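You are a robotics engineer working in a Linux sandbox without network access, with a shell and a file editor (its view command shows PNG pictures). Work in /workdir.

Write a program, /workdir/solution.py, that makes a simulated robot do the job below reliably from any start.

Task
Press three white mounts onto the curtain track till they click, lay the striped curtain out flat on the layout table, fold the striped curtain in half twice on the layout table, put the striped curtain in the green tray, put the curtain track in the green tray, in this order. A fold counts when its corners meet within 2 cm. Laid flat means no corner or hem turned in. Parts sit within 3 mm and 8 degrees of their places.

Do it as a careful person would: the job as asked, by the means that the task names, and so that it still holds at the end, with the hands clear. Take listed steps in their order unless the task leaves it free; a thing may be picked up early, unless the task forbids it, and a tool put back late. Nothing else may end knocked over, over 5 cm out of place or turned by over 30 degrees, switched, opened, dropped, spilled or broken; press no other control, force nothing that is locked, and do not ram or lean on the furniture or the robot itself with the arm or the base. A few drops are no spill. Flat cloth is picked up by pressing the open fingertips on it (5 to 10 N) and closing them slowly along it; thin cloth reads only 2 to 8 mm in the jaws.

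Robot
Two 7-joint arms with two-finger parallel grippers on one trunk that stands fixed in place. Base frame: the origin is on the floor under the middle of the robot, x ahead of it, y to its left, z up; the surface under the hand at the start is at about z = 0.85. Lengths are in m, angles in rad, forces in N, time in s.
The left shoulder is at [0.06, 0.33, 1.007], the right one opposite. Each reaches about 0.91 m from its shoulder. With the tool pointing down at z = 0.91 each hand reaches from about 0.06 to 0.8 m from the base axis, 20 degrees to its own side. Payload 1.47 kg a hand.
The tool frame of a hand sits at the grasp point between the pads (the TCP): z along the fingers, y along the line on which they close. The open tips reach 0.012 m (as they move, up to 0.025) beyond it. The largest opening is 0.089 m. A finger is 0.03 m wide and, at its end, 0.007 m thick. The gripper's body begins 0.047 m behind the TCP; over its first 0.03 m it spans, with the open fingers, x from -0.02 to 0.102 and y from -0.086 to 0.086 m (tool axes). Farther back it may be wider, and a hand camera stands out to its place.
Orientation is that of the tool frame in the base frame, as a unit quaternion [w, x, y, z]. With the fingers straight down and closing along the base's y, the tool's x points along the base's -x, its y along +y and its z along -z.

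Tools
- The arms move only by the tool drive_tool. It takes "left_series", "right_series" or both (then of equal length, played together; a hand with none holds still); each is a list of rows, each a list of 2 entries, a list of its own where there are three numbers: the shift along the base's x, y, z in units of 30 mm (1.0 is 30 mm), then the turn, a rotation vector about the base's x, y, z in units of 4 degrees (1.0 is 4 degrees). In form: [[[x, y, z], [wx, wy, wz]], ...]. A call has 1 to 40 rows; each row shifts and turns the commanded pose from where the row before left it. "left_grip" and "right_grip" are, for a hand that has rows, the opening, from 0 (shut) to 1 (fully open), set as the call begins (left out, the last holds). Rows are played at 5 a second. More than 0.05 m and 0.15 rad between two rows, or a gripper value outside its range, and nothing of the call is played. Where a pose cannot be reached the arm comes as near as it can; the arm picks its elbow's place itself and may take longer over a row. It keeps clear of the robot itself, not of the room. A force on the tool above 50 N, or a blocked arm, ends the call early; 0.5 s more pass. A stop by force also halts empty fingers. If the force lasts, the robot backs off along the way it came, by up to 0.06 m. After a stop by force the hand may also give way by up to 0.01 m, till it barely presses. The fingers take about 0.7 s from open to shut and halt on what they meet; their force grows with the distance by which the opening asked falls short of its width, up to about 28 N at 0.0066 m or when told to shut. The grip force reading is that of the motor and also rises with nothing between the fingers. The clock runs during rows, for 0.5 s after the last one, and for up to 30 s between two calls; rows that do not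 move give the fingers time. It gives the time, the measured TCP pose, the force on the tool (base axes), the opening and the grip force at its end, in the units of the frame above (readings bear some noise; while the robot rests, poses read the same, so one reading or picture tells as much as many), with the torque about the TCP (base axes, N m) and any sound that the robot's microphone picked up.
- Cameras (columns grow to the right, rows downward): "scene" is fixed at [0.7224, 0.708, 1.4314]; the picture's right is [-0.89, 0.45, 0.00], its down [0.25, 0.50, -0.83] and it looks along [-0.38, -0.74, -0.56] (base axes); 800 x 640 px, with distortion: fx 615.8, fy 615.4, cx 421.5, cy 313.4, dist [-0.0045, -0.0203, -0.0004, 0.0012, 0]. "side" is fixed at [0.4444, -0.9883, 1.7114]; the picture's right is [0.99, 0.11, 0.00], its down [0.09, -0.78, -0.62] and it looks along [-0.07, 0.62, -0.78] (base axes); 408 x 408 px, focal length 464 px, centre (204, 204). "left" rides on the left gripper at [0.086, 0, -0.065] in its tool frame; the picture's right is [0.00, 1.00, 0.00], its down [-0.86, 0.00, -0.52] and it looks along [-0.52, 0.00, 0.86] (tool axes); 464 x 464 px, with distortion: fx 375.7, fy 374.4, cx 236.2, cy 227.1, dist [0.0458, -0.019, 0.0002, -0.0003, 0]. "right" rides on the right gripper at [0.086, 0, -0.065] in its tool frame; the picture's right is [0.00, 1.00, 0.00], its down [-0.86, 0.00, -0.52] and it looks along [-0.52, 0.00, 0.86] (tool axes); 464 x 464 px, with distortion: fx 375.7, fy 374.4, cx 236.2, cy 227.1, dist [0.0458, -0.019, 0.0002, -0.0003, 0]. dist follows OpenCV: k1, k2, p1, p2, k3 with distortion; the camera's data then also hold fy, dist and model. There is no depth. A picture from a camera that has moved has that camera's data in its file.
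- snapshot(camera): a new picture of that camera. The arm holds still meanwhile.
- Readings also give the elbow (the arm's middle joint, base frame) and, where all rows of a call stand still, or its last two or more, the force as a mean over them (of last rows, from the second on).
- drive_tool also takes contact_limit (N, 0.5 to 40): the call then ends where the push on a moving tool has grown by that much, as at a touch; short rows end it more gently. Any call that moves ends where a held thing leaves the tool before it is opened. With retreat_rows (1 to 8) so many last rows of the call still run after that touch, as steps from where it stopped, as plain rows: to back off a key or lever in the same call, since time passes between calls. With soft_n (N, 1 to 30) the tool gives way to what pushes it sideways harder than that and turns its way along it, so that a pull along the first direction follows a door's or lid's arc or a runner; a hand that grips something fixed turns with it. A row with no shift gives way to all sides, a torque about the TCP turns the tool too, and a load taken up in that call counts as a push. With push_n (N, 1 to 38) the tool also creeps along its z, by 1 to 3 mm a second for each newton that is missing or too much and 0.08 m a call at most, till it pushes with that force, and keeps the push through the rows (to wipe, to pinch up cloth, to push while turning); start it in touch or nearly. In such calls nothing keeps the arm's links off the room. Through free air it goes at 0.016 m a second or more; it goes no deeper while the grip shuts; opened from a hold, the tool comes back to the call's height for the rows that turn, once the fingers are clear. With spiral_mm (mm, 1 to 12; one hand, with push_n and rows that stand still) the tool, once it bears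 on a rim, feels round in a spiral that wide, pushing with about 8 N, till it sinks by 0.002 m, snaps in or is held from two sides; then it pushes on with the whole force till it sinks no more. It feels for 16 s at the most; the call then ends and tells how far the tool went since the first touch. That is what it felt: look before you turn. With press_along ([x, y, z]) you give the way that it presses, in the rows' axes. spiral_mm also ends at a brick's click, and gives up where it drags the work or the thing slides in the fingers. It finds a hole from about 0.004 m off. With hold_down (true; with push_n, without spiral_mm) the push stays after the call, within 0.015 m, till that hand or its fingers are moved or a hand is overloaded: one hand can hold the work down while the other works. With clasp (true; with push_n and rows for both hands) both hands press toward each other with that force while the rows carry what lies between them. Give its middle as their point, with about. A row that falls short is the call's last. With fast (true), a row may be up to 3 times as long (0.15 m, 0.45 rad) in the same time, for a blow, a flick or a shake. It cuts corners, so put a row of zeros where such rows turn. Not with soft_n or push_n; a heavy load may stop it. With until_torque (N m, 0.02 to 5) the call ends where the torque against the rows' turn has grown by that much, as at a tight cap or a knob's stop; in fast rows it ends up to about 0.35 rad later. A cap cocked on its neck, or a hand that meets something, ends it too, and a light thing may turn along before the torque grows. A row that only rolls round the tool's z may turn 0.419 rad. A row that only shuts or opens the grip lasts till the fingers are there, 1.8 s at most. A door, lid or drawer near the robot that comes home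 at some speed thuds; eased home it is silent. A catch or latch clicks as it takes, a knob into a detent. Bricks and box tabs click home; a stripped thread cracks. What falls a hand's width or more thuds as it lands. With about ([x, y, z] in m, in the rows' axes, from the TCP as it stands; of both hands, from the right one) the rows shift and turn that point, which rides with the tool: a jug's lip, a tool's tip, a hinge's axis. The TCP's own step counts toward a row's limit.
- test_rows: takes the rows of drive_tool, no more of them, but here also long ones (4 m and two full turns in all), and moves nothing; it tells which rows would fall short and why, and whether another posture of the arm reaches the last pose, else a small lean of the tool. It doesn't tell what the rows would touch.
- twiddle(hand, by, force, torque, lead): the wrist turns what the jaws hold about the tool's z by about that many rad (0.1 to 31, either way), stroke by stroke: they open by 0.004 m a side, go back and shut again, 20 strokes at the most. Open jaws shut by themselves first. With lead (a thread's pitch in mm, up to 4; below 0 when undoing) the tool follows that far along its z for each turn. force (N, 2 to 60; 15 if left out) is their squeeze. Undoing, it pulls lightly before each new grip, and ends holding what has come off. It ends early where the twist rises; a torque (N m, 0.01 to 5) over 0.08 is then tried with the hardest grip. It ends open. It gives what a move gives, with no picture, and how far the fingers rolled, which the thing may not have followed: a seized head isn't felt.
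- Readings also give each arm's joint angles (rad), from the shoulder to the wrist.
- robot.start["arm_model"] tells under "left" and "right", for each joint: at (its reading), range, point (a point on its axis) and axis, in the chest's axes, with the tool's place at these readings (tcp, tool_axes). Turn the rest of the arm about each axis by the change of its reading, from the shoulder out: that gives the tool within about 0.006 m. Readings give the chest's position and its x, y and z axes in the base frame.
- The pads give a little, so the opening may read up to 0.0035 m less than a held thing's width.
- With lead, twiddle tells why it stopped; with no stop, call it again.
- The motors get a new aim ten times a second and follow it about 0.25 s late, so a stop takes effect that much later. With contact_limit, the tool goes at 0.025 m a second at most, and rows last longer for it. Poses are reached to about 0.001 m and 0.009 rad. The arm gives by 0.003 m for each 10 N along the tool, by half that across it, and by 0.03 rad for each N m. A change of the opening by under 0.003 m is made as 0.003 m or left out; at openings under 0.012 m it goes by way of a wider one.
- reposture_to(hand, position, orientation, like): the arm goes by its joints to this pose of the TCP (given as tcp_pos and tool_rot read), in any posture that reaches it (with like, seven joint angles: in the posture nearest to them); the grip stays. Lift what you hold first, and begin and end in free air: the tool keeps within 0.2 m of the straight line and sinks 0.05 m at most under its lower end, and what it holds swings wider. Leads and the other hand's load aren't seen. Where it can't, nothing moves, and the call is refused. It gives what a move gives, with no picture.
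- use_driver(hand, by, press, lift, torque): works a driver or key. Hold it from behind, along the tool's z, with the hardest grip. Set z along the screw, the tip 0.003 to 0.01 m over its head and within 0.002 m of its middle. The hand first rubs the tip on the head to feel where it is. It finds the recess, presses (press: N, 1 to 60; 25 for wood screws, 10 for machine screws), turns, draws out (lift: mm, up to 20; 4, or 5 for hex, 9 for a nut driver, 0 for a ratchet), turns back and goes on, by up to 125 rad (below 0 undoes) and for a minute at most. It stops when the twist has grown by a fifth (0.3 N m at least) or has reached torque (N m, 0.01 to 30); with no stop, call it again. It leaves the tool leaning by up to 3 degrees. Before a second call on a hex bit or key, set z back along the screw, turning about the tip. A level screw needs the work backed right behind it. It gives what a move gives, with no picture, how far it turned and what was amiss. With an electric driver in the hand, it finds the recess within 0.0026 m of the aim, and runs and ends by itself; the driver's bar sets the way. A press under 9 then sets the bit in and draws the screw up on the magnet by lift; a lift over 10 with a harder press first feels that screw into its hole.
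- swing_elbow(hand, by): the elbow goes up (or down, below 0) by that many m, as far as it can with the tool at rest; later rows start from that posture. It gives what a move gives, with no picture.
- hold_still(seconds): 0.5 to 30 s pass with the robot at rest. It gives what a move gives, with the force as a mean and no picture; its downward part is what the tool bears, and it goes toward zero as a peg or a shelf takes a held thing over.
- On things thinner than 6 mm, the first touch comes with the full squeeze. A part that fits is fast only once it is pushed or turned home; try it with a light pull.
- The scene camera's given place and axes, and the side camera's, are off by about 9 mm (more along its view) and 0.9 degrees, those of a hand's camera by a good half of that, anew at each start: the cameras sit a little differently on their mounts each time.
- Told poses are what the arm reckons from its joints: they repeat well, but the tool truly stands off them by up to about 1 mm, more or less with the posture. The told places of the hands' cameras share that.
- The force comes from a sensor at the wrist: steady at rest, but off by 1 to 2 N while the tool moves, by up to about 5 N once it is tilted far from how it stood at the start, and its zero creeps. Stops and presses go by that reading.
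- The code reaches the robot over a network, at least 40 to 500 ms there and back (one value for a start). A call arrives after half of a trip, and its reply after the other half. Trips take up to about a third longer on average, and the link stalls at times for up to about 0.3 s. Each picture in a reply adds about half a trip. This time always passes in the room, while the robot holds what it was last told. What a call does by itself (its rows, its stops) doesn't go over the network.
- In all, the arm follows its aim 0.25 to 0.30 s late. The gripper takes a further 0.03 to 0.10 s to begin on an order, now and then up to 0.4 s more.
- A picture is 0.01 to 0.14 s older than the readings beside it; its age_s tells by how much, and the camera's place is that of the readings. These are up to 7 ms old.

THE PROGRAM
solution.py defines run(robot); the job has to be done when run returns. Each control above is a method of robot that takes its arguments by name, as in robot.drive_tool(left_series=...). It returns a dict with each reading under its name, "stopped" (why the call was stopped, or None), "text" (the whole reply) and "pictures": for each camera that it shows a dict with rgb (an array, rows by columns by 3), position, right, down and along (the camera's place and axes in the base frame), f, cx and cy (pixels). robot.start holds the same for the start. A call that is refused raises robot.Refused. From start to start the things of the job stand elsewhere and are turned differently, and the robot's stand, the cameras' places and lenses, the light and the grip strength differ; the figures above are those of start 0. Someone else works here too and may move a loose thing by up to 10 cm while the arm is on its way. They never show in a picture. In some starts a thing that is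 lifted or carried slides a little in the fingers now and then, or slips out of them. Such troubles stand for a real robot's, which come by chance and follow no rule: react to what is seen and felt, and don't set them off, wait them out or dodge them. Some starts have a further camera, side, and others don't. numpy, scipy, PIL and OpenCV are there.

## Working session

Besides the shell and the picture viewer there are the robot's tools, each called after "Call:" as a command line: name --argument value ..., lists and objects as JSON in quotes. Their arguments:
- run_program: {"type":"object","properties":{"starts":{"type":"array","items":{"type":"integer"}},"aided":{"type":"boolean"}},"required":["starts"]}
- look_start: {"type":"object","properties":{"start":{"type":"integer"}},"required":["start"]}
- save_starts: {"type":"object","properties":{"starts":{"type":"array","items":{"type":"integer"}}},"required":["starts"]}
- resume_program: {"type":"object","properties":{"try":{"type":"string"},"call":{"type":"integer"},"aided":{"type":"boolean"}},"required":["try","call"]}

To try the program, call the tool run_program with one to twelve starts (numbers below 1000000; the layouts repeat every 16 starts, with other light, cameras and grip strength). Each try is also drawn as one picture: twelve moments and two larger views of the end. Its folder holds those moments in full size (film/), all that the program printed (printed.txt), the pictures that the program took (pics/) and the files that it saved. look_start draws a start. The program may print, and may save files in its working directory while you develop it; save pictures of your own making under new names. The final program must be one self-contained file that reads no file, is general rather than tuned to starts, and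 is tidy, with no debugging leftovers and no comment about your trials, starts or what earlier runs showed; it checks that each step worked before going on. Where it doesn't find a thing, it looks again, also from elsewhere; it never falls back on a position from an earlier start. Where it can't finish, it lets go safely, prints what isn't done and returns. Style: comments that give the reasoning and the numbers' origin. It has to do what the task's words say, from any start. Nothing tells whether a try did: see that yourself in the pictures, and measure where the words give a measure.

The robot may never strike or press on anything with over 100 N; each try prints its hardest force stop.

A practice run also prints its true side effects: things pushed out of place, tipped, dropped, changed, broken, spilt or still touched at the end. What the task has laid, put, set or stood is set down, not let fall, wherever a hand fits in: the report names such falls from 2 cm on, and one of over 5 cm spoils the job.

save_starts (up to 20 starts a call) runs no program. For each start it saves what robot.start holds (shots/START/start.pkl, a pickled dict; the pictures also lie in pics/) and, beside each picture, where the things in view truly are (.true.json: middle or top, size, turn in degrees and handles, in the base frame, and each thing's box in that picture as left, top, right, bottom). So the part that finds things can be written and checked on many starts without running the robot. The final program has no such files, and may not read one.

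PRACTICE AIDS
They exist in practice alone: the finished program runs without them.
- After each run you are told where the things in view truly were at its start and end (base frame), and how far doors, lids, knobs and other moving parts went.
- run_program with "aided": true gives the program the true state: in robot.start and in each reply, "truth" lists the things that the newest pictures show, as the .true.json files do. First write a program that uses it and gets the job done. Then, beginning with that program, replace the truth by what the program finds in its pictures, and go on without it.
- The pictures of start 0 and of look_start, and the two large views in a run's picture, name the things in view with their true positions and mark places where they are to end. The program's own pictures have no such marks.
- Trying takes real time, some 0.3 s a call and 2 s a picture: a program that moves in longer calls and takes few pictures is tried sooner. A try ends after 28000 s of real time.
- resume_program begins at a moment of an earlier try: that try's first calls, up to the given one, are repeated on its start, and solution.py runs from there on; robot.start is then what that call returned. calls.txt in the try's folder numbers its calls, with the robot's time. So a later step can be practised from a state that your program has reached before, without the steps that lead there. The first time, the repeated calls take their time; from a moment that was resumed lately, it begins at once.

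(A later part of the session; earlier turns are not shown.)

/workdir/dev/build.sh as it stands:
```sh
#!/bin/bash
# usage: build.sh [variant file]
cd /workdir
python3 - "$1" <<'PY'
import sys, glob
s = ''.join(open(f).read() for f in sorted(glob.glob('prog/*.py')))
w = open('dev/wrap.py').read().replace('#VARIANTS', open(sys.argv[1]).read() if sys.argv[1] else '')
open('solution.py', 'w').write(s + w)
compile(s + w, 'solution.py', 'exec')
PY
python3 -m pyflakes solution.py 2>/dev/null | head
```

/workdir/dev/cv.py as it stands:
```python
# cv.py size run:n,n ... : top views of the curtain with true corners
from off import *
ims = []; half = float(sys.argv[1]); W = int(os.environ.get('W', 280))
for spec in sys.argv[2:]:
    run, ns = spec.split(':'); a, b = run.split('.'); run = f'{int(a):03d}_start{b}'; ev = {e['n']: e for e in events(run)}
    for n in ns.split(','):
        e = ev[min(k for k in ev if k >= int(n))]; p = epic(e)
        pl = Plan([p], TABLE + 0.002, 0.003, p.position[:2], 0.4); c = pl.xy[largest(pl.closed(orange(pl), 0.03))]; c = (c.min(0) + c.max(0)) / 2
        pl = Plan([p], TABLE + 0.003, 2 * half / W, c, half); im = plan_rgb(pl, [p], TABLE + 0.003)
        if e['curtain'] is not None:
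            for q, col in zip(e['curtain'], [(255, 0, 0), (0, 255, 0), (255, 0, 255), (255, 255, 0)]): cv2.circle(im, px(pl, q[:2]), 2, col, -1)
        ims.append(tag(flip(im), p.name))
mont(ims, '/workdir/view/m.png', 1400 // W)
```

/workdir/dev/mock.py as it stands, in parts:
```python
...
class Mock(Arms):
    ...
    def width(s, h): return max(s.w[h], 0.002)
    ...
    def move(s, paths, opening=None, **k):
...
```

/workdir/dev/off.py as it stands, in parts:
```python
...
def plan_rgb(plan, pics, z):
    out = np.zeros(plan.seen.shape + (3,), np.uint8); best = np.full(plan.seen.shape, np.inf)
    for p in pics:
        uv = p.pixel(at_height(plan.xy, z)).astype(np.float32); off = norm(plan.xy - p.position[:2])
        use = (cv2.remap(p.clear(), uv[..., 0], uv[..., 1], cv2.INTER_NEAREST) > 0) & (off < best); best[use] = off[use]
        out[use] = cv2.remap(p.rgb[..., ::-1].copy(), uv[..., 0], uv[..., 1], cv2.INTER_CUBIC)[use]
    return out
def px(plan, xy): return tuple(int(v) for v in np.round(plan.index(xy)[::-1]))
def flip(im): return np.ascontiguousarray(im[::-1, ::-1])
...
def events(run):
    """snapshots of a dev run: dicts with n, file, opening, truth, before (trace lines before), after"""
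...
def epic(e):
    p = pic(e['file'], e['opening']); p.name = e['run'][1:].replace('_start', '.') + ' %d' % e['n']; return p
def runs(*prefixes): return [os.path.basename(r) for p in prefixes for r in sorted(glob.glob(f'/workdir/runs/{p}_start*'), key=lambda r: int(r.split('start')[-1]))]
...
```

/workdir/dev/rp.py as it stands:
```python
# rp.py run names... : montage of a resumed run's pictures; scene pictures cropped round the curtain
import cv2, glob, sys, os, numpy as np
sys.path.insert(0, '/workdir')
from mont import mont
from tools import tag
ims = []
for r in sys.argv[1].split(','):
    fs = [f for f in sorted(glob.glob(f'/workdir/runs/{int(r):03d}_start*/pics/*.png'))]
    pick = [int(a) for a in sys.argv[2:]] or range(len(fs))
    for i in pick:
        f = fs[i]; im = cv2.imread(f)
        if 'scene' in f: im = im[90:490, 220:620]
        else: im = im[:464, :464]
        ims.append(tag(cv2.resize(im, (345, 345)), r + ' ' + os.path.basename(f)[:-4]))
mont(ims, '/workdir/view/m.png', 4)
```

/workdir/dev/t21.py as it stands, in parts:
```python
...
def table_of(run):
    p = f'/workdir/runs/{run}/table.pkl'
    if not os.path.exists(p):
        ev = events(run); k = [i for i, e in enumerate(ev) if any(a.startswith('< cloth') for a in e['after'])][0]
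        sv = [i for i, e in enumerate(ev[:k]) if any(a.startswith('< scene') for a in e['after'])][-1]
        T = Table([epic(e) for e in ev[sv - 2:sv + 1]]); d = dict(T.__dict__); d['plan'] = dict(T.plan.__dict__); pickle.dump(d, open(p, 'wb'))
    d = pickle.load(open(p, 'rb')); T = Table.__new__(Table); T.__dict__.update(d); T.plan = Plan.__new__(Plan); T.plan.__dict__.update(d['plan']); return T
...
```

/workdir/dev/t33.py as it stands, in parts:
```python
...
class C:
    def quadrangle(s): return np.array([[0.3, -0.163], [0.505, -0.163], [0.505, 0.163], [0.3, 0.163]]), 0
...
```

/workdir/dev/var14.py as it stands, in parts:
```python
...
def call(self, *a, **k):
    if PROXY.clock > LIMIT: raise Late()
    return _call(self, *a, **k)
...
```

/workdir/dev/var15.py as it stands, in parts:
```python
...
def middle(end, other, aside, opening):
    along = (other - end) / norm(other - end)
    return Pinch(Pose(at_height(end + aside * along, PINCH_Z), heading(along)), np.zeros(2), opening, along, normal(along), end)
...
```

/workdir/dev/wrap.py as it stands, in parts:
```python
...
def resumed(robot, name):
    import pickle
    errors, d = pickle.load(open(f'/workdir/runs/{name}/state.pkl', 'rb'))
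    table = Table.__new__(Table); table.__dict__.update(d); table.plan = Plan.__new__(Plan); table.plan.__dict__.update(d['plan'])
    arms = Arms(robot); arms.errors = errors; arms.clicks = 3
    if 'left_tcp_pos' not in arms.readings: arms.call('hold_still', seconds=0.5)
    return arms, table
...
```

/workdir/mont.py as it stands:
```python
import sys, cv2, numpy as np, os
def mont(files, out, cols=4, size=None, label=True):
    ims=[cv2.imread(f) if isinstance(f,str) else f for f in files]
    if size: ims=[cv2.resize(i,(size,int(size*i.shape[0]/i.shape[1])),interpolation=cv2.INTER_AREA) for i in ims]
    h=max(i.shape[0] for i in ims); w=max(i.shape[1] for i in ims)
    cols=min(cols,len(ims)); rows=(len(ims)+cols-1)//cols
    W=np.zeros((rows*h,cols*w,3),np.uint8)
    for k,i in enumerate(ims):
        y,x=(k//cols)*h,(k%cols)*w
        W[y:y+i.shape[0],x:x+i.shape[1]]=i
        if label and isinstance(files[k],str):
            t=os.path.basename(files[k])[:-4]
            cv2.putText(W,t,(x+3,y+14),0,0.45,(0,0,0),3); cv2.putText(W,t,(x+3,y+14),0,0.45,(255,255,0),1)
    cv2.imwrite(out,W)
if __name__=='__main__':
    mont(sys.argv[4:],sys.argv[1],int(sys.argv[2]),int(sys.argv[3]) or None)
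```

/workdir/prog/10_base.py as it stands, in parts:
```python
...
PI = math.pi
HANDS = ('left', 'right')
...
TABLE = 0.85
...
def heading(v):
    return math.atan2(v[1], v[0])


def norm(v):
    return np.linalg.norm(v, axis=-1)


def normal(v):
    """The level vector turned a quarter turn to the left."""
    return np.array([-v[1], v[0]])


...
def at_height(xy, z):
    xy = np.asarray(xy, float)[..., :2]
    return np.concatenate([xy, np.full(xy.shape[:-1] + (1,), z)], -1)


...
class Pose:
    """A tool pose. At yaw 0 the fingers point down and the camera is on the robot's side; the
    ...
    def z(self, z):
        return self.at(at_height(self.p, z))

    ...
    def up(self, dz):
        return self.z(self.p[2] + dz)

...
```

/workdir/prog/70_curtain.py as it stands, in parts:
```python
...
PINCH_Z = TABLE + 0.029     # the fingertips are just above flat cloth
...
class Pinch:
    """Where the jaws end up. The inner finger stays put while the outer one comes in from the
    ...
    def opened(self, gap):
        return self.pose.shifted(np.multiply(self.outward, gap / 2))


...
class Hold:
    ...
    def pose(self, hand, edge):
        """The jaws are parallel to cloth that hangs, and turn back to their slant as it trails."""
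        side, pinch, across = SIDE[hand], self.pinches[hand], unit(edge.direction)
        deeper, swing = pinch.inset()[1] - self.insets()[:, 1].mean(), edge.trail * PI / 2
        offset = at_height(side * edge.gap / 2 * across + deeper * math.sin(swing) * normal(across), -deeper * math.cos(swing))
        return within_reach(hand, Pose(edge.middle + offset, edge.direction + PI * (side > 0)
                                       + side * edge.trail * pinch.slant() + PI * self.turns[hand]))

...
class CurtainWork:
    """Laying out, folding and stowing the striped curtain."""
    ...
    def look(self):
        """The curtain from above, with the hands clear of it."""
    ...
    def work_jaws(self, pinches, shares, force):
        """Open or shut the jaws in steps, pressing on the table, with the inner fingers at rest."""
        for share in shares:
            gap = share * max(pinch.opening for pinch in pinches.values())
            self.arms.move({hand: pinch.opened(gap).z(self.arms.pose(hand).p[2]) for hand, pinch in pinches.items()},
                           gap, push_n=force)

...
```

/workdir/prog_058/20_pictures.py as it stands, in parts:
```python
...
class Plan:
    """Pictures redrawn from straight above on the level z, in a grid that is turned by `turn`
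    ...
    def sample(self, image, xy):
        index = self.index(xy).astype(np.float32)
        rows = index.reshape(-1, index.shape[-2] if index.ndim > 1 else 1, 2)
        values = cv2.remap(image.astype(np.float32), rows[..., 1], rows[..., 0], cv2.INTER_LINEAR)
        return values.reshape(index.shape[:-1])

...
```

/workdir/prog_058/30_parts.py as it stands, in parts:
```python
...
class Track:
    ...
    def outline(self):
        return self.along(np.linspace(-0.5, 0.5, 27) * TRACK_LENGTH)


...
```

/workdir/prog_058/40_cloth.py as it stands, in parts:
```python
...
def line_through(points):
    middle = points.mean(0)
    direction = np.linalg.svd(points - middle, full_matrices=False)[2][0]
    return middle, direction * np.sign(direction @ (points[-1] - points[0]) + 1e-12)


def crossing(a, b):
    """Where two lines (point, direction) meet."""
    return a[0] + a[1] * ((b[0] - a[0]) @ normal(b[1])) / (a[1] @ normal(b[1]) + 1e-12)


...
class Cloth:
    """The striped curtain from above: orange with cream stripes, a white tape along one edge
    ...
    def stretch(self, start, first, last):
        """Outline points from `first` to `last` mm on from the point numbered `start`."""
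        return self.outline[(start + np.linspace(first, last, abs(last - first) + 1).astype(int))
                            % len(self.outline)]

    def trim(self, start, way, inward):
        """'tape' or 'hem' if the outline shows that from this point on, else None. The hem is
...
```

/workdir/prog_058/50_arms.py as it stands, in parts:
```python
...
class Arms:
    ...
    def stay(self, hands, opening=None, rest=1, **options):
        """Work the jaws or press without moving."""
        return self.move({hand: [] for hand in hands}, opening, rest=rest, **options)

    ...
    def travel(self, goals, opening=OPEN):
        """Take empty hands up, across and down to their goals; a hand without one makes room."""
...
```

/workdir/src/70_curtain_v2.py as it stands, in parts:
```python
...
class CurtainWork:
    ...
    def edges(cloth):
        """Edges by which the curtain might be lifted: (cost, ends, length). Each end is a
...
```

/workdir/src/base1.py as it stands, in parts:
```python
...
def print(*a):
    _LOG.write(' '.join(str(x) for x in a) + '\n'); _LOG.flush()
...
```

View /workdir/view/m.png

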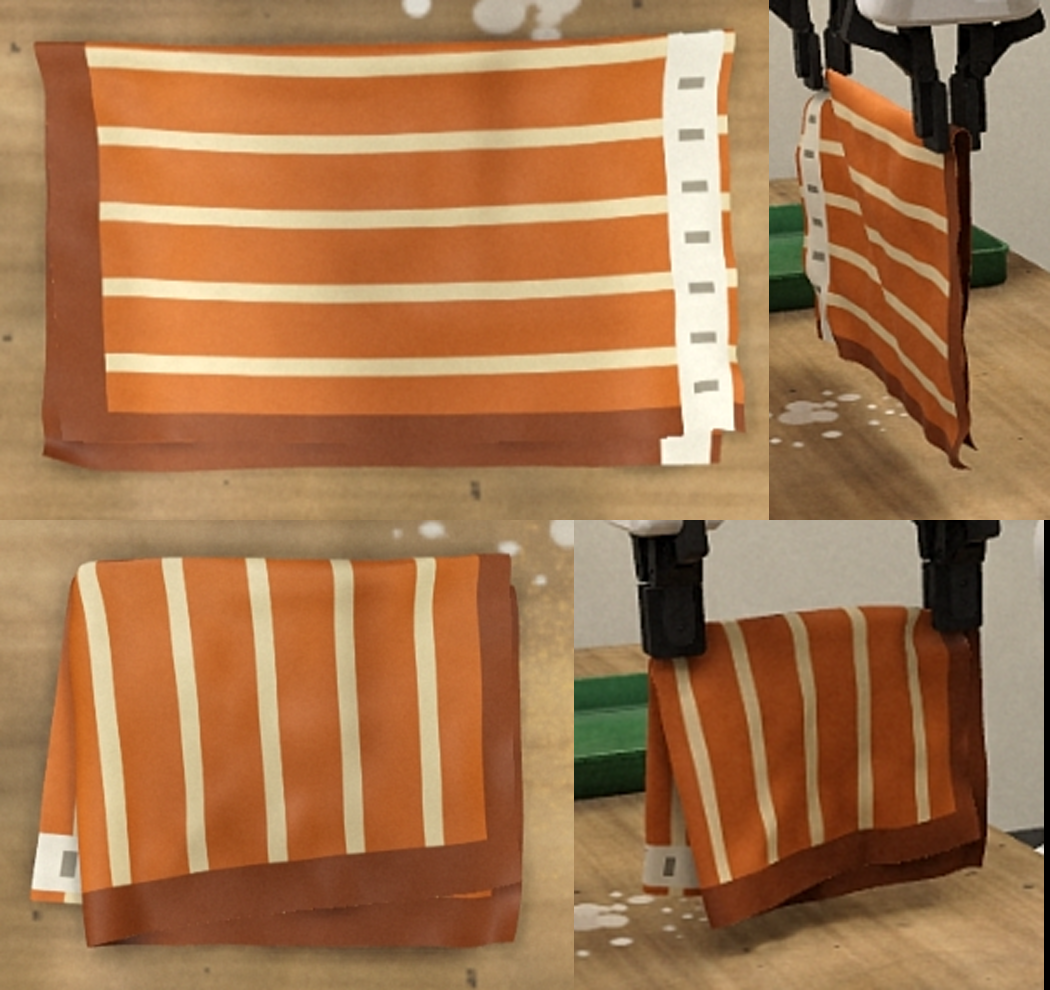

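```bash
cd /workdir/runs; for r in 060_start{7,13,14,17,18,20,22,24,26}; do grep -B8 "^FOLD 1" $r/log.txt | grep "T curtain" | tail -1 | sed 's/.*top/top/'; done; cd ../dev; cat > t34.py <<'E'
from off import *
def prof(spec):
    run, n = spec.split(':'); a, b = run.split('.'); run = f'{int(a):03d}_start{b}'; e = {e['n']: e for e in events(run)}[int(n)]; p = epic(e)
    pl = Plan([p], TABLE + 0.003, 0.0005, (0.5, 0), 0.3)
    for y in (-0.05, 0.05):
        xs = np.arange(0.22, 0.76, 0.0005); pts = np.stack([xs, 0 * xs + y], -1)
        o = pl.sample(pl.red > 0.16, pts) > 0.5; d = np.flatnonzero(np.diff(o.astype(int)))
        ed = xs[d] * 1000; print(spec, 'len %.0f' % (ed[-1] - ed[0]), 'stripes', (((ed[1:-1:2] + ed[2:-1:2]) / 2) - ed[0]).round().astype(int).tolist())
for s in ['60.7:182', '60.7:207', '60.13:181', '60.14:190', '60.18:196']: prof(s)
E
python3 t34.py
```

```text
top 0.865 open 0.49
top 0.866 open 0.49
top 0.867 open 0.48
top 0.869 open 0.48
top 0.866 open 0.49
top 0.874 open 0.47
top 0.877 open 0.47
top 0.876 open 0.48
top 0.871 open 0.49
60.7:182 len 409 stripes [38, 75, 112, 149, 186, 223, 260, 297, 335, 370]
60.7:182 len 406 stripes [36, 73, 110, 147, 184, 221, 258, 295, 332, 368]
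60.7:207 len 205 stripes [39, 73, 110, 146, 185]
60.7:207 len 201 stripes [35, 68, 105, 142, 179]
60.13:181 len 209 stripes [39, 76, 113, 151, 189]
60.13:181 len 206 stripes [38, 73, 110, 148, 186]
60.14:190 len 206 stripes [38, 73, 110, 147, 185]
60.14:190 len 201 stripes [36, 68, 105, 142, 180]
60.18:196 len 209 stripes [39, 75, 112, 149, 187]
60.18:196 len 205 stripes [37, 73, 109, 146, 184]
```

```bash
cd /workdir/dev; cat > var16.py <<'E'
# probe: width in the jaws against the place of the pinch
def true_corners():
    return np.array([t for t in PROXY.truth if t['name'] == 'striped curtain'][0]['own_corners'])[:, :2]
def run(robot):
    arms, table = resumed(robot, '060_start7'); W = CurtainWork(arms, table); W.near = np.array([0.5, 0])
    cloth = W.look()
    for off, opening in ((0.013, 0.05), (-0.013, 0.05), (0.007, 0.05), (0, 0.032), (0, 0.075), (0.027, 0.05), (0.04, 0.05)):
        c = true_corners(); P = {}
        for h, (i, j), s in (('left', (0, 1), -1), ('right', (3, 2), 1)):
            P[h] = Pinch(Pose(at_height((c[i] + c[j]) / 2 + (off, 0.018 * s), PINCH_Z), -s * 1.5 * PI), np.zeros(2), opening)
        if arms.pose('left').p[2] > 1: arms.travel({h: p.pose.z(0.945) for h, p in P.items()}, opening)
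        else: arms.move({h: p.pose.up(0.02) for h, p in P.items()}, opening, rest=1)
        arms.move({h: p.pose for h, p in P.items()}); arms.stay(HANDS, rest=2, push_n=7)
        W.work_jaws(P, (0.66, 0.33, 0), 7); d = true_corners()
        print(off, opening, [arms.width(h) for h in HANDS], ((d - c) * 1000).round().astype(int).tolist())
        arms.call('snapshot', camera='left')
        W.work_jaws(P, (0.5, 1), 7); arms.move({h: arms.pose(h).up(0.02) for h in HANDS})
        print('   after', ((true_corners() - c) * 1000).round().astype(int).tolist())
E
./build.sh dev/var16.py
```

```text
(no output)
```

Call:
resume_program --try "060_start7" --call 182 --aided true

```text
start 7: the program ran to its end; ended at 349 s after 73 calls; force stops 0; side effects: none; picture: runs/062_start7/film.png
truly, at the start (base frame, m): curtain track middle [0.58, 0.003, 0.86], turned -150.0 degrees; track mount middle [0.679, 0.287, 0.861], turned -23.0 degrees; track mount middle [0.641, 0.124, 0.861], turned 121.0 degrees; track mount middle [0.691, 0.358, 0.861], turned 53.0 degrees; striped curtain middle [0.47, 0.305, 0.865], its own corners [[0.448, 0.416, 0.851], [0.362, 0.309, 0.858], [0.579, 0.245, 0.851], [0.556, 0.399, 0.851]], 29% lying open; layout table top [0.54, -0.1, 0.85], turned -90.0 degrees; green tray top [0.485, -0.48, 0.854], turned -90.0 degrees; van curtain middle [0.48, 0.649, 0.851], its own corners [[0.317, 0.859, 0.851], [0.317, 0.455, 0.851], [0.635, 0.447, 0.851], [0.634, 0.849, 0.851]], 100% lying open
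truly, at the end (base frame, m): curtain track middle [0.74, -0.41, 0.86], turned 90.0 degrees; track mount middle [0.74, -0.41, 0.873], turned 157.0 degrees; track mount middle [0.74, -0.295, 0.873], turned -94.0 degrees; track mount middle [0.739, -0.525, 0.873], turned -126.0 degrees; striped curtain middle [0.511, -0.008, 0.854], its own corners [[0.675, 0.151, 0.851], [0.348, 0.151, 0.855], [0.342, -0.175, 0.855], [0.659, -0.173, 0.851]], 79% lying open; layout table top [0.54, -0.1, 0.85], turned -90.0 degrees; green tray top [0.485, -0.48, 0.854], turned -90.0 degrees; kit tray middle [0.485, -0.48, 0.867], turned -90.0 degrees; fabric swatch middle [0.95, 0.202, 0.852], its own corners [[0.85, 0.251, 0.851], [0.851, 0.251, 0.854], [1.05, 0.246, 0.853], [1.049, 0.248, 0.851]], 52% lying open; fabric swatch middle [0.95, -0.038, 0.852], its own corners [[0.85, 0.011, 0.851], [0.851, 0.011, 0.854], [1.05, 0.006, 0.853], [1.049, 0.008, 0.851]], 52% lying open; fabric swatch middle [0.95, -0.278, 0.852], its own corners [[0.85, -0.229, 0.851], [0.851, -0.229, 0.854], [1.05, -0.234, 0.853], [1.049, -0.232, 0.851]], 51% lying open
0.013 0.05 [0.0104, 0.0028] [[-12, -5], [19, -3], [24, -6], [-27, -6]]
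   after [[-9, -5], [13, -7], [23, -5], [-25, -6]]
-0.013 0.05 [0.0036, 0.0032] [[-7, 2], [20, 7], [6, 4], [-1, 1]]
   after [[-7, 2], [5, 0], [5, 4], [-1, 1]]
0.007 0.05 [0.0084, 0.004] [[3, -2], [17, 10], [-2, 5], [-7, -3]]
   after [[3, -2], [16, 10], [-2, 5], [-6, -2]]
0 0.032 [0.0024, 0.0024] [[-5, 1], [-2, 0], [0, 1], [-6, 0]]
   after [[-5, 1], [-2, 0], [0, 1], [-6, 0]]
0 0.075 [0.0028, 0.0024] [[-25, 8], [24, -1], [24, -4], [-9, 6]]
   after [[-15, 2], [6, -4], [11, -1], [-9, 6]]
0.027 0.05 [0.002, 0.0032] [[-11, 0], [-2, 0], [-2, -1], [-24, 0]]
   after [[-6, 1], [-2, 0], [-2, -1], [-4, 4]]
0.04 0.05 [0.0044, 0.01] [[4, -1], [0, 0], [5, -3], [-22, -8]]
   after [[7, -2], [0, 0], [6, -3], [-4, -3]]
```

```bash
cd /workdir/dev; python3 rp.py 62 2 3 4 5 6 7 8
```

```text
(no output)
```

View /workdir/view/m.png

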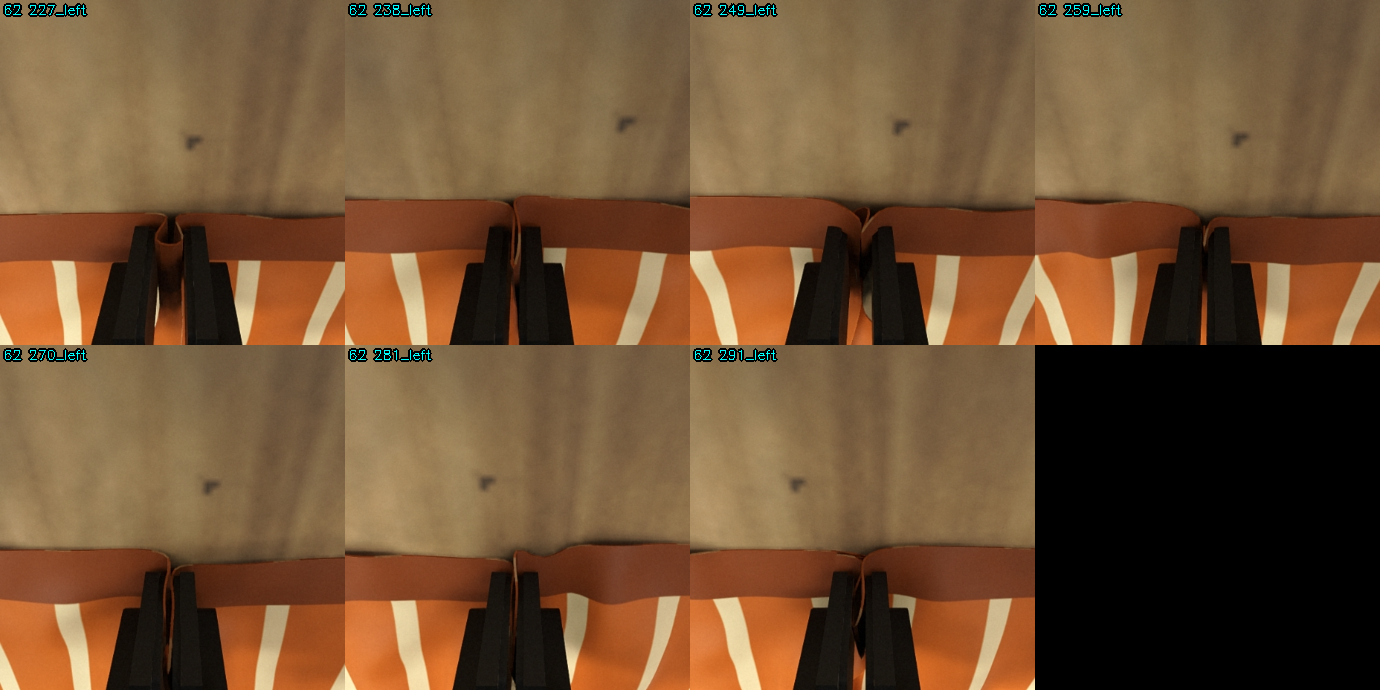

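```bash
cd /workdir/dev; for s in 3 25 16; do grep -n "^< cloth\|^> drag\|^> lay" ../runs/060_start$s/log.txt | cut -c1-260; grep "snaps" ../runs/060_start$s/log.txt | tail -4 | cut -c1-12 | tr '\n' ' '; echo; done; W=460 python3 cv.py 0.27 60.3:155 60.25:152 60.16:216
```

```text
574:> lay_flat
583:< cloth flaw 0.222 rag 0.027 box [[0.414, 0.184], [0.572, 0.069], [0.599, 0.269], [0.426, 0.338]] corners []
584:> drag
650:< cloth flaw 0.174 rag 0.038 box [[0.399, 0.011], [0.447, -0.263], [0.689, -0.003], [0.44, 0.157]] corners [([0.682, -0.016], 1)]
[138 snaps   [140 snaps   [154 snaps   [156 snaps   
560:> lay_flat
569:< cloth flaw 0.237 rag 0.022 box [[0.386, 0.233], [0.45, 0.294], [0.301, 0.532], [0.226, 0.368]] corners []
570:> drag
636:< cloth flaw 0.158 rag 0.020 box [[0.307, -0.046], [0.423, -0.241], [0.483, 0.123], [0.285, 0.202]] corners [([0.306, 0.198], None)]
[135 snaps   [137 snaps   [151 snaps   [153 snaps   
573:> lay_flat
582:< cloth flaw 0.236 rag 0.026 box [[0.258, 0.094], [0.439, 0.025], [0.431, 0.235], [0.263, 0.265]] corners []
583:> drag
649:< cloth flaw 0.197 rag 0.018 box [[0.309, -0.055], [0.405, -0.276], [0.551, 0.057], [0.277, 0.152]] corners [([0.548, 0.053], 1), ([0.296, 0.147], None)]
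650:> lay
738:< cloth flaw 0.047 rag 0.031 box [[0.236, -0.169], [0.651, -0.172], [0.653, 0.154], [0.25, 0.15]] corners [([0.24, -0.175], 0), ([0.654, -0.175], 1), ([0.652, 0.152], None), ([0.251, 0.15], None)]
739:> lay
827:< cloth flaw 0.047 rag 0.032 box [[0.244, -0.188], [0.657, -0.173], [0.647, 0.152], [0.243, 0.135]] corners [([0.248, -0.191], 0), ([0.652, -0.175], 1), ([0.642, 0.15], None), ([0.245, 0.136], None)]
828:> lay
916:< cloth flaw 0.046 rag 0.031 box [[0.242, -0.165], [0.651, -0.164], [0.658, 0.163], [0.247, 0.16]] corners [([0.247, -0.166], 0), ([0.647, -0.162], 1), ([0.657, 0.157], None), ([0.25, 0.16], None)]
[154 snaps   [175 snaps   [196 snaps   [217 snaps   
```

View /workdir/view/m.png

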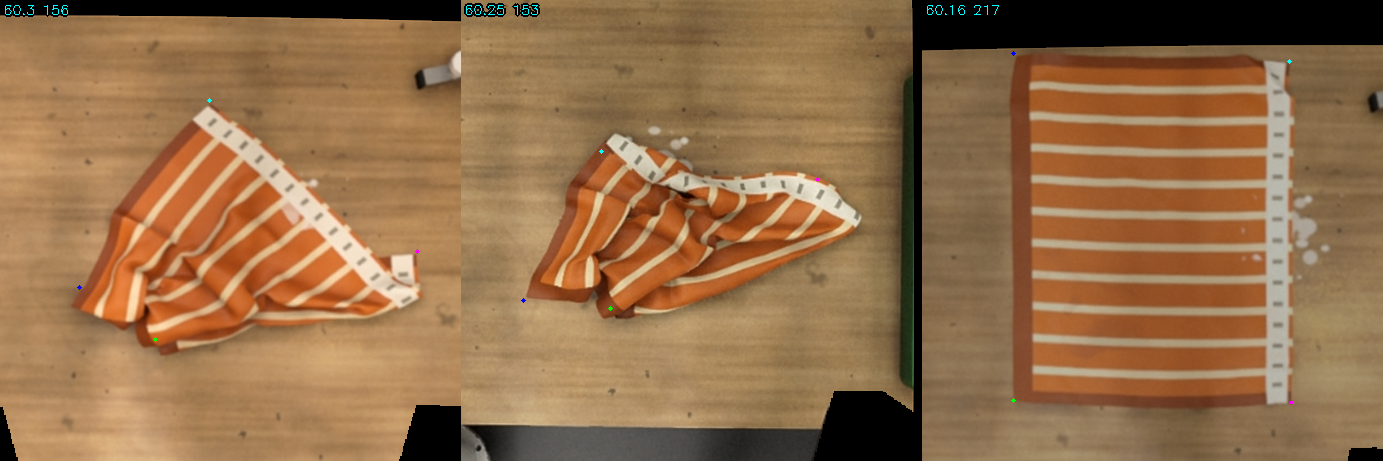

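```bash
cd /workdir/dev; cat t21.py | head -30; cat > t35.py <<'E'
from t21 import *
ims = []
for spec in ['60.3:156', '60.25:153', '60.16:217']:
    run, n = spec.split(':'); a, b = run.split('.'); run = f'{int(a):03d}_start{b}'; e = {e['n']: e for e in events(run)}[int(n)]; p = epic(e); T = table_of(run)
    c = Cloth([p], e['curtain'][:, :2].mean(0), T); pl = c.plan; im = plan_rgb(pl, [p], TABLE + 0.002)
    im[c.coloured & ~pl.opened(c.coloured, 0.008)] = (0, 0, 255)
    for q, s in zip(c.outline, c.sure): im[px(pl, q)[::-1]] = (255, 0, 0) if s else (0, 255, 0)
    ims.append(tag(flip(im)[190:650, 270:730].copy(), spec))
    ahead, behind = (np.roll(c.outline, n, 0) - c.outline for n in (-30, 30))
    angle = np.arctan2(ahead[:, 0] * behind[:, 1] - ahead[:, 1] * behind[:, 0], (ahead * behind).sum(1)) % (2 * PI)
    sharpest = np.min([np.roll(angle, n) for n in range(-20, 21)], 0)
    for i in np.flatnonzero((angle == sharpest) & (angle < 2.3)):
        lines = [line_through(c.stretch(i, 5 * way, 36 * way)) for way in (1, -1)]; xy, edges = crossing(*lines), [line[1] for line in lines]
        print(spec, c.outline[i].round(3), angle[i].round(2), norm(xy - c.outline[i]).round(3), (edges[0] @ edges[1]).round(2), c.trim(i, 1, normal(edges[0])), c.trim(i, -1, -normal(edges[1])))
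    print(e['curtain'])
mont(ims, '/workdir/view/m.png', 3)
E
python3 t35.py
cat > t36.py <<'E'
# skew of the flat curtain before the first fold
from t21 import *
for run in runs('059', '060'):
    for e in events(run):
        if not any(x.startswith(('> fold', '> fold_once')) for x in e['after']) or e['curtain'] is None: continue
        t = e['curtain'][:, :2]
        if norm(t[0] - t[1]) < 0.3: continue
        p = epic(e); c = Cloth([p], t.mean(0), table_of(run)); box = c.quadrangle()[0]; m = box.mean(0)
        k = int(norm(box[1] - box[0]) < norm(box[2] - box[1])); u = box[k + 1] - box[k] + box[k + 2] - box[(k + 3) % 4]; u = u / norm(u) * np.sign(u[0])
        pl = Plan([p], TABLE + 0.002, 0.0005, m, 0.22, heading(u)); o = (pl.red > 0.16).astype(float); xs = (np.arange(o.shape[0]) - pl.middle[0]) * 0.5
        mid = []
        for y in (0.13, 0, -0.12):
            j = int(pl.middle[1] + y / 0.0005); d = np.flatnonzero(np.diff((o[:, j - 10:j + 10].mean(1) > 0.5).astype(int))); d = xs[d]; d = d[np.argsort(abs(d))[:4]]; mid.append(d.mean())
        tl = (t[0] - t[1] + t[3] - t[2]); ts = t[0] - t[3] + t[1] - t[2]
        print(run, 'stripe mid', np.round(mid, 1), 'skew %.3f' % ((mid[0] - mid[2]) / 250), 'true skew %.3f' % (tl @ ts / norm(tl) / norm(ts)), 'u %.3f true %.3f' % (heading(u), heading(tl)), 'centre err', ((m - t.mean(0)) * 1000).round(), 'sides', (1000 * norm(t - np.roll(t, -1, 0))).round())
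E
python3 t36.py
```

```text
from off import *
def table_of(run):
    p = f'/workdir/runs/{run}/table.pkl'
    if not os.path.exists(p):
        ev = events(run); k = [i for i, e in enumerate(ev) if any(a.startswith('< cloth') for a in e['after'])][0]
        sv = [i for i, e in enumerate(ev[:k]) if any(a.startswith('< scene') for a in e['after'])][-1]
        T = Table([epic(e) for e in ev[sv - 2:sv + 1]]); d = dict(T.__dict__); d['plan'] = dict(T.plan.__dict__); pickle.dump(d, open(p, 'wb'))
    d = pickle.load(open(p, 'rb')); T = Table.__new__(Table); T.__dict__.update(d); T.plan = Plan.__new__(Plan); T.plan.__dict__.update(d['plan']); return T
def show(c, p, e, half=0.25, W=460):
    im = plan_rgb(c.plan, [p], TABLE + 0.002); im[c.tape] = im[c.tape] // 2 + np.array([0, 100, 0], np.uint8)
    for q in c.outline[c.sure][::2]: cv2.circle(im, px(c.plan, q), 0, (0, 0, 0))
    for k in c.corners(): cv2.circle(im, px(c.plan, k.xy), 8, (0, 255, 255), 2)
    i, j = np.round(c.plan.index((c.outline.min(0) + c.outline.max(0)) / 2)).astype(int); n = int(half * 1000)
    im = cv2.copyMakeBorder(im, n, n, n, n, cv2.BORDER_CONSTANT)[i:i + 2 * n, j:j + 2 * n]
    return tag(cv2.resize(flip(im), (W, W)), p.name)
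if __name__ == '__main__':
    ims = []
    for spec in sys.argv[1:]:
        run, ns = spec.split(':'); a, b = run.split('.'); run = f'{int(a):03d}_start{b}'; ev = {e['n']: e for e in events(run)}
        for n in ns.split(','):
            e = ev[int(n)]; p = epic(e); c = Cloth([p], e['curtain'][:, :2].mean(0), table_of(run)); ims.append(show(c, p, e))
    mont(ims, '/workdir/view/m.png', 3)
60.3:156 [0.385 0.033] 2.14 0.004 -0.39 hem hem
60.3:156 [ 0.457 -0.262] 1.33 0.009 0.52 tape tape
60.3:156 [ 0.565 -0.146] 1.37 0.003 0.08 None tape
60.3:156 [ 0.59  -0.121] 1.41 0.006 0.35 tape tape
60.3:156 [ 0.679 -0.016] 1.78 0.003 -0.06 hem tape
60.3:156 [0.443 0.147] 1.34 0.004 0.34 None hem
[[ 0.464  0.138  0.851]
 [ 0.403  0.049  0.851]
 [ 0.506 -0.258  0.851]
 [ 0.683 -0.014  0.851]]
60.25:153 [ 0.397 -0.197] 1.65 0.005 0.15 tape None
60.25:153 [0.488 0.106] 2.0 0.011 -0.64 hem None
60.25:153 [0.306 0.195] 1.46 0.002 0.22 hem hem
[[ 0.302  0.2    0.851]
 [ 0.293  0.098  0.851]
 [ 0.444 -0.145  0.853]
 [ 0.477  0.108  0.87 ]]
60.16:217 [ 0.248 -0.166] 1.68 0.001 -0.04 tape hem
60.16:217 [ 0.43  -0.166] 1.4 0.006 0.36 None tape
60.16:217 [ 0.478 -0.166] 1.9 0.006 -0.46 tape None
60.16:217 [ 0.647 -0.162] 1.62 0.001 -0.06 hem tape
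60.16:217 [0.654 0.157] 1.96 0.002 -0.28 hem hem
60.16:217 [0.252 0.158] 1.78 0.002 -0.1 hem hem
[[ 0.658  0.16   0.851]
 [ 0.25   0.16   0.853]
 [ 0.248 -0.166  0.851]
 [ 0.649 -0.164  0.851]]
060_start7 stripe mid [ 5.8 -1.5 -1.1] skew 0.028 true skew 0.011 u -0.006 true 0.005 centre err [ 1. -1.] sides [395. 327. 413. 327.]
060_start13 stripe mid [ 4.9 -1.8 -2.2] skew 0.029 true skew 0.003 u -0.012 true -0.020 centre err [-1.  1.] sides [403. 327. 412. 325.]
060_start14 stripe mid [ 7.2  0.1 -2.8] skew 0.040 true skew 0.027 u 0.014 true 0.010 centre err [1. 3.] sides [404. 325. 403. 325.]
060_start17 stripe mid [ 4.9 -0.9 -2.1] skew 0.028 true skew 0.022 u -0.007 true -0.004 centre err [ 2. -0.] sides [403. 327. 410. 328.]
060_start18 stripe mid [ 5.9 -2.1 -3.5] skew 0.037 true skew 0.013 u 0.014 true 0.011 centre err [ 1. -0.] sides [401. 326. 410. 325.]
060_start20 stripe mid [ 5.4 -0.4 -0.2] skew 0.022 true skew 0.019 u 0.032 true 0.035 centre err [1. 1.] sides [401. 329. 409. 321.]
060_start22 stripe mid [ 7.5  0.  -2.5] skew 0.040 true skew 0.035 u 0.032 true 0.033 centre err [-1.  1.] sides [405. 327. 412. 332.]
060_start24 stripe mid [ 6.1 -1.  -2.1] skew 0.033 true skew 0.025 u 0.035 true 0.039 centre err [-0.  0.] sides [403. 328. 414. 330.]
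060_start26 stripe mid [ 6.4 -2.2 -1.8] skew 0.033 true skew 0.007 u -0.004 true -0.002 centre err [1. 0.] sides [392. 329. 414. 327.]
```

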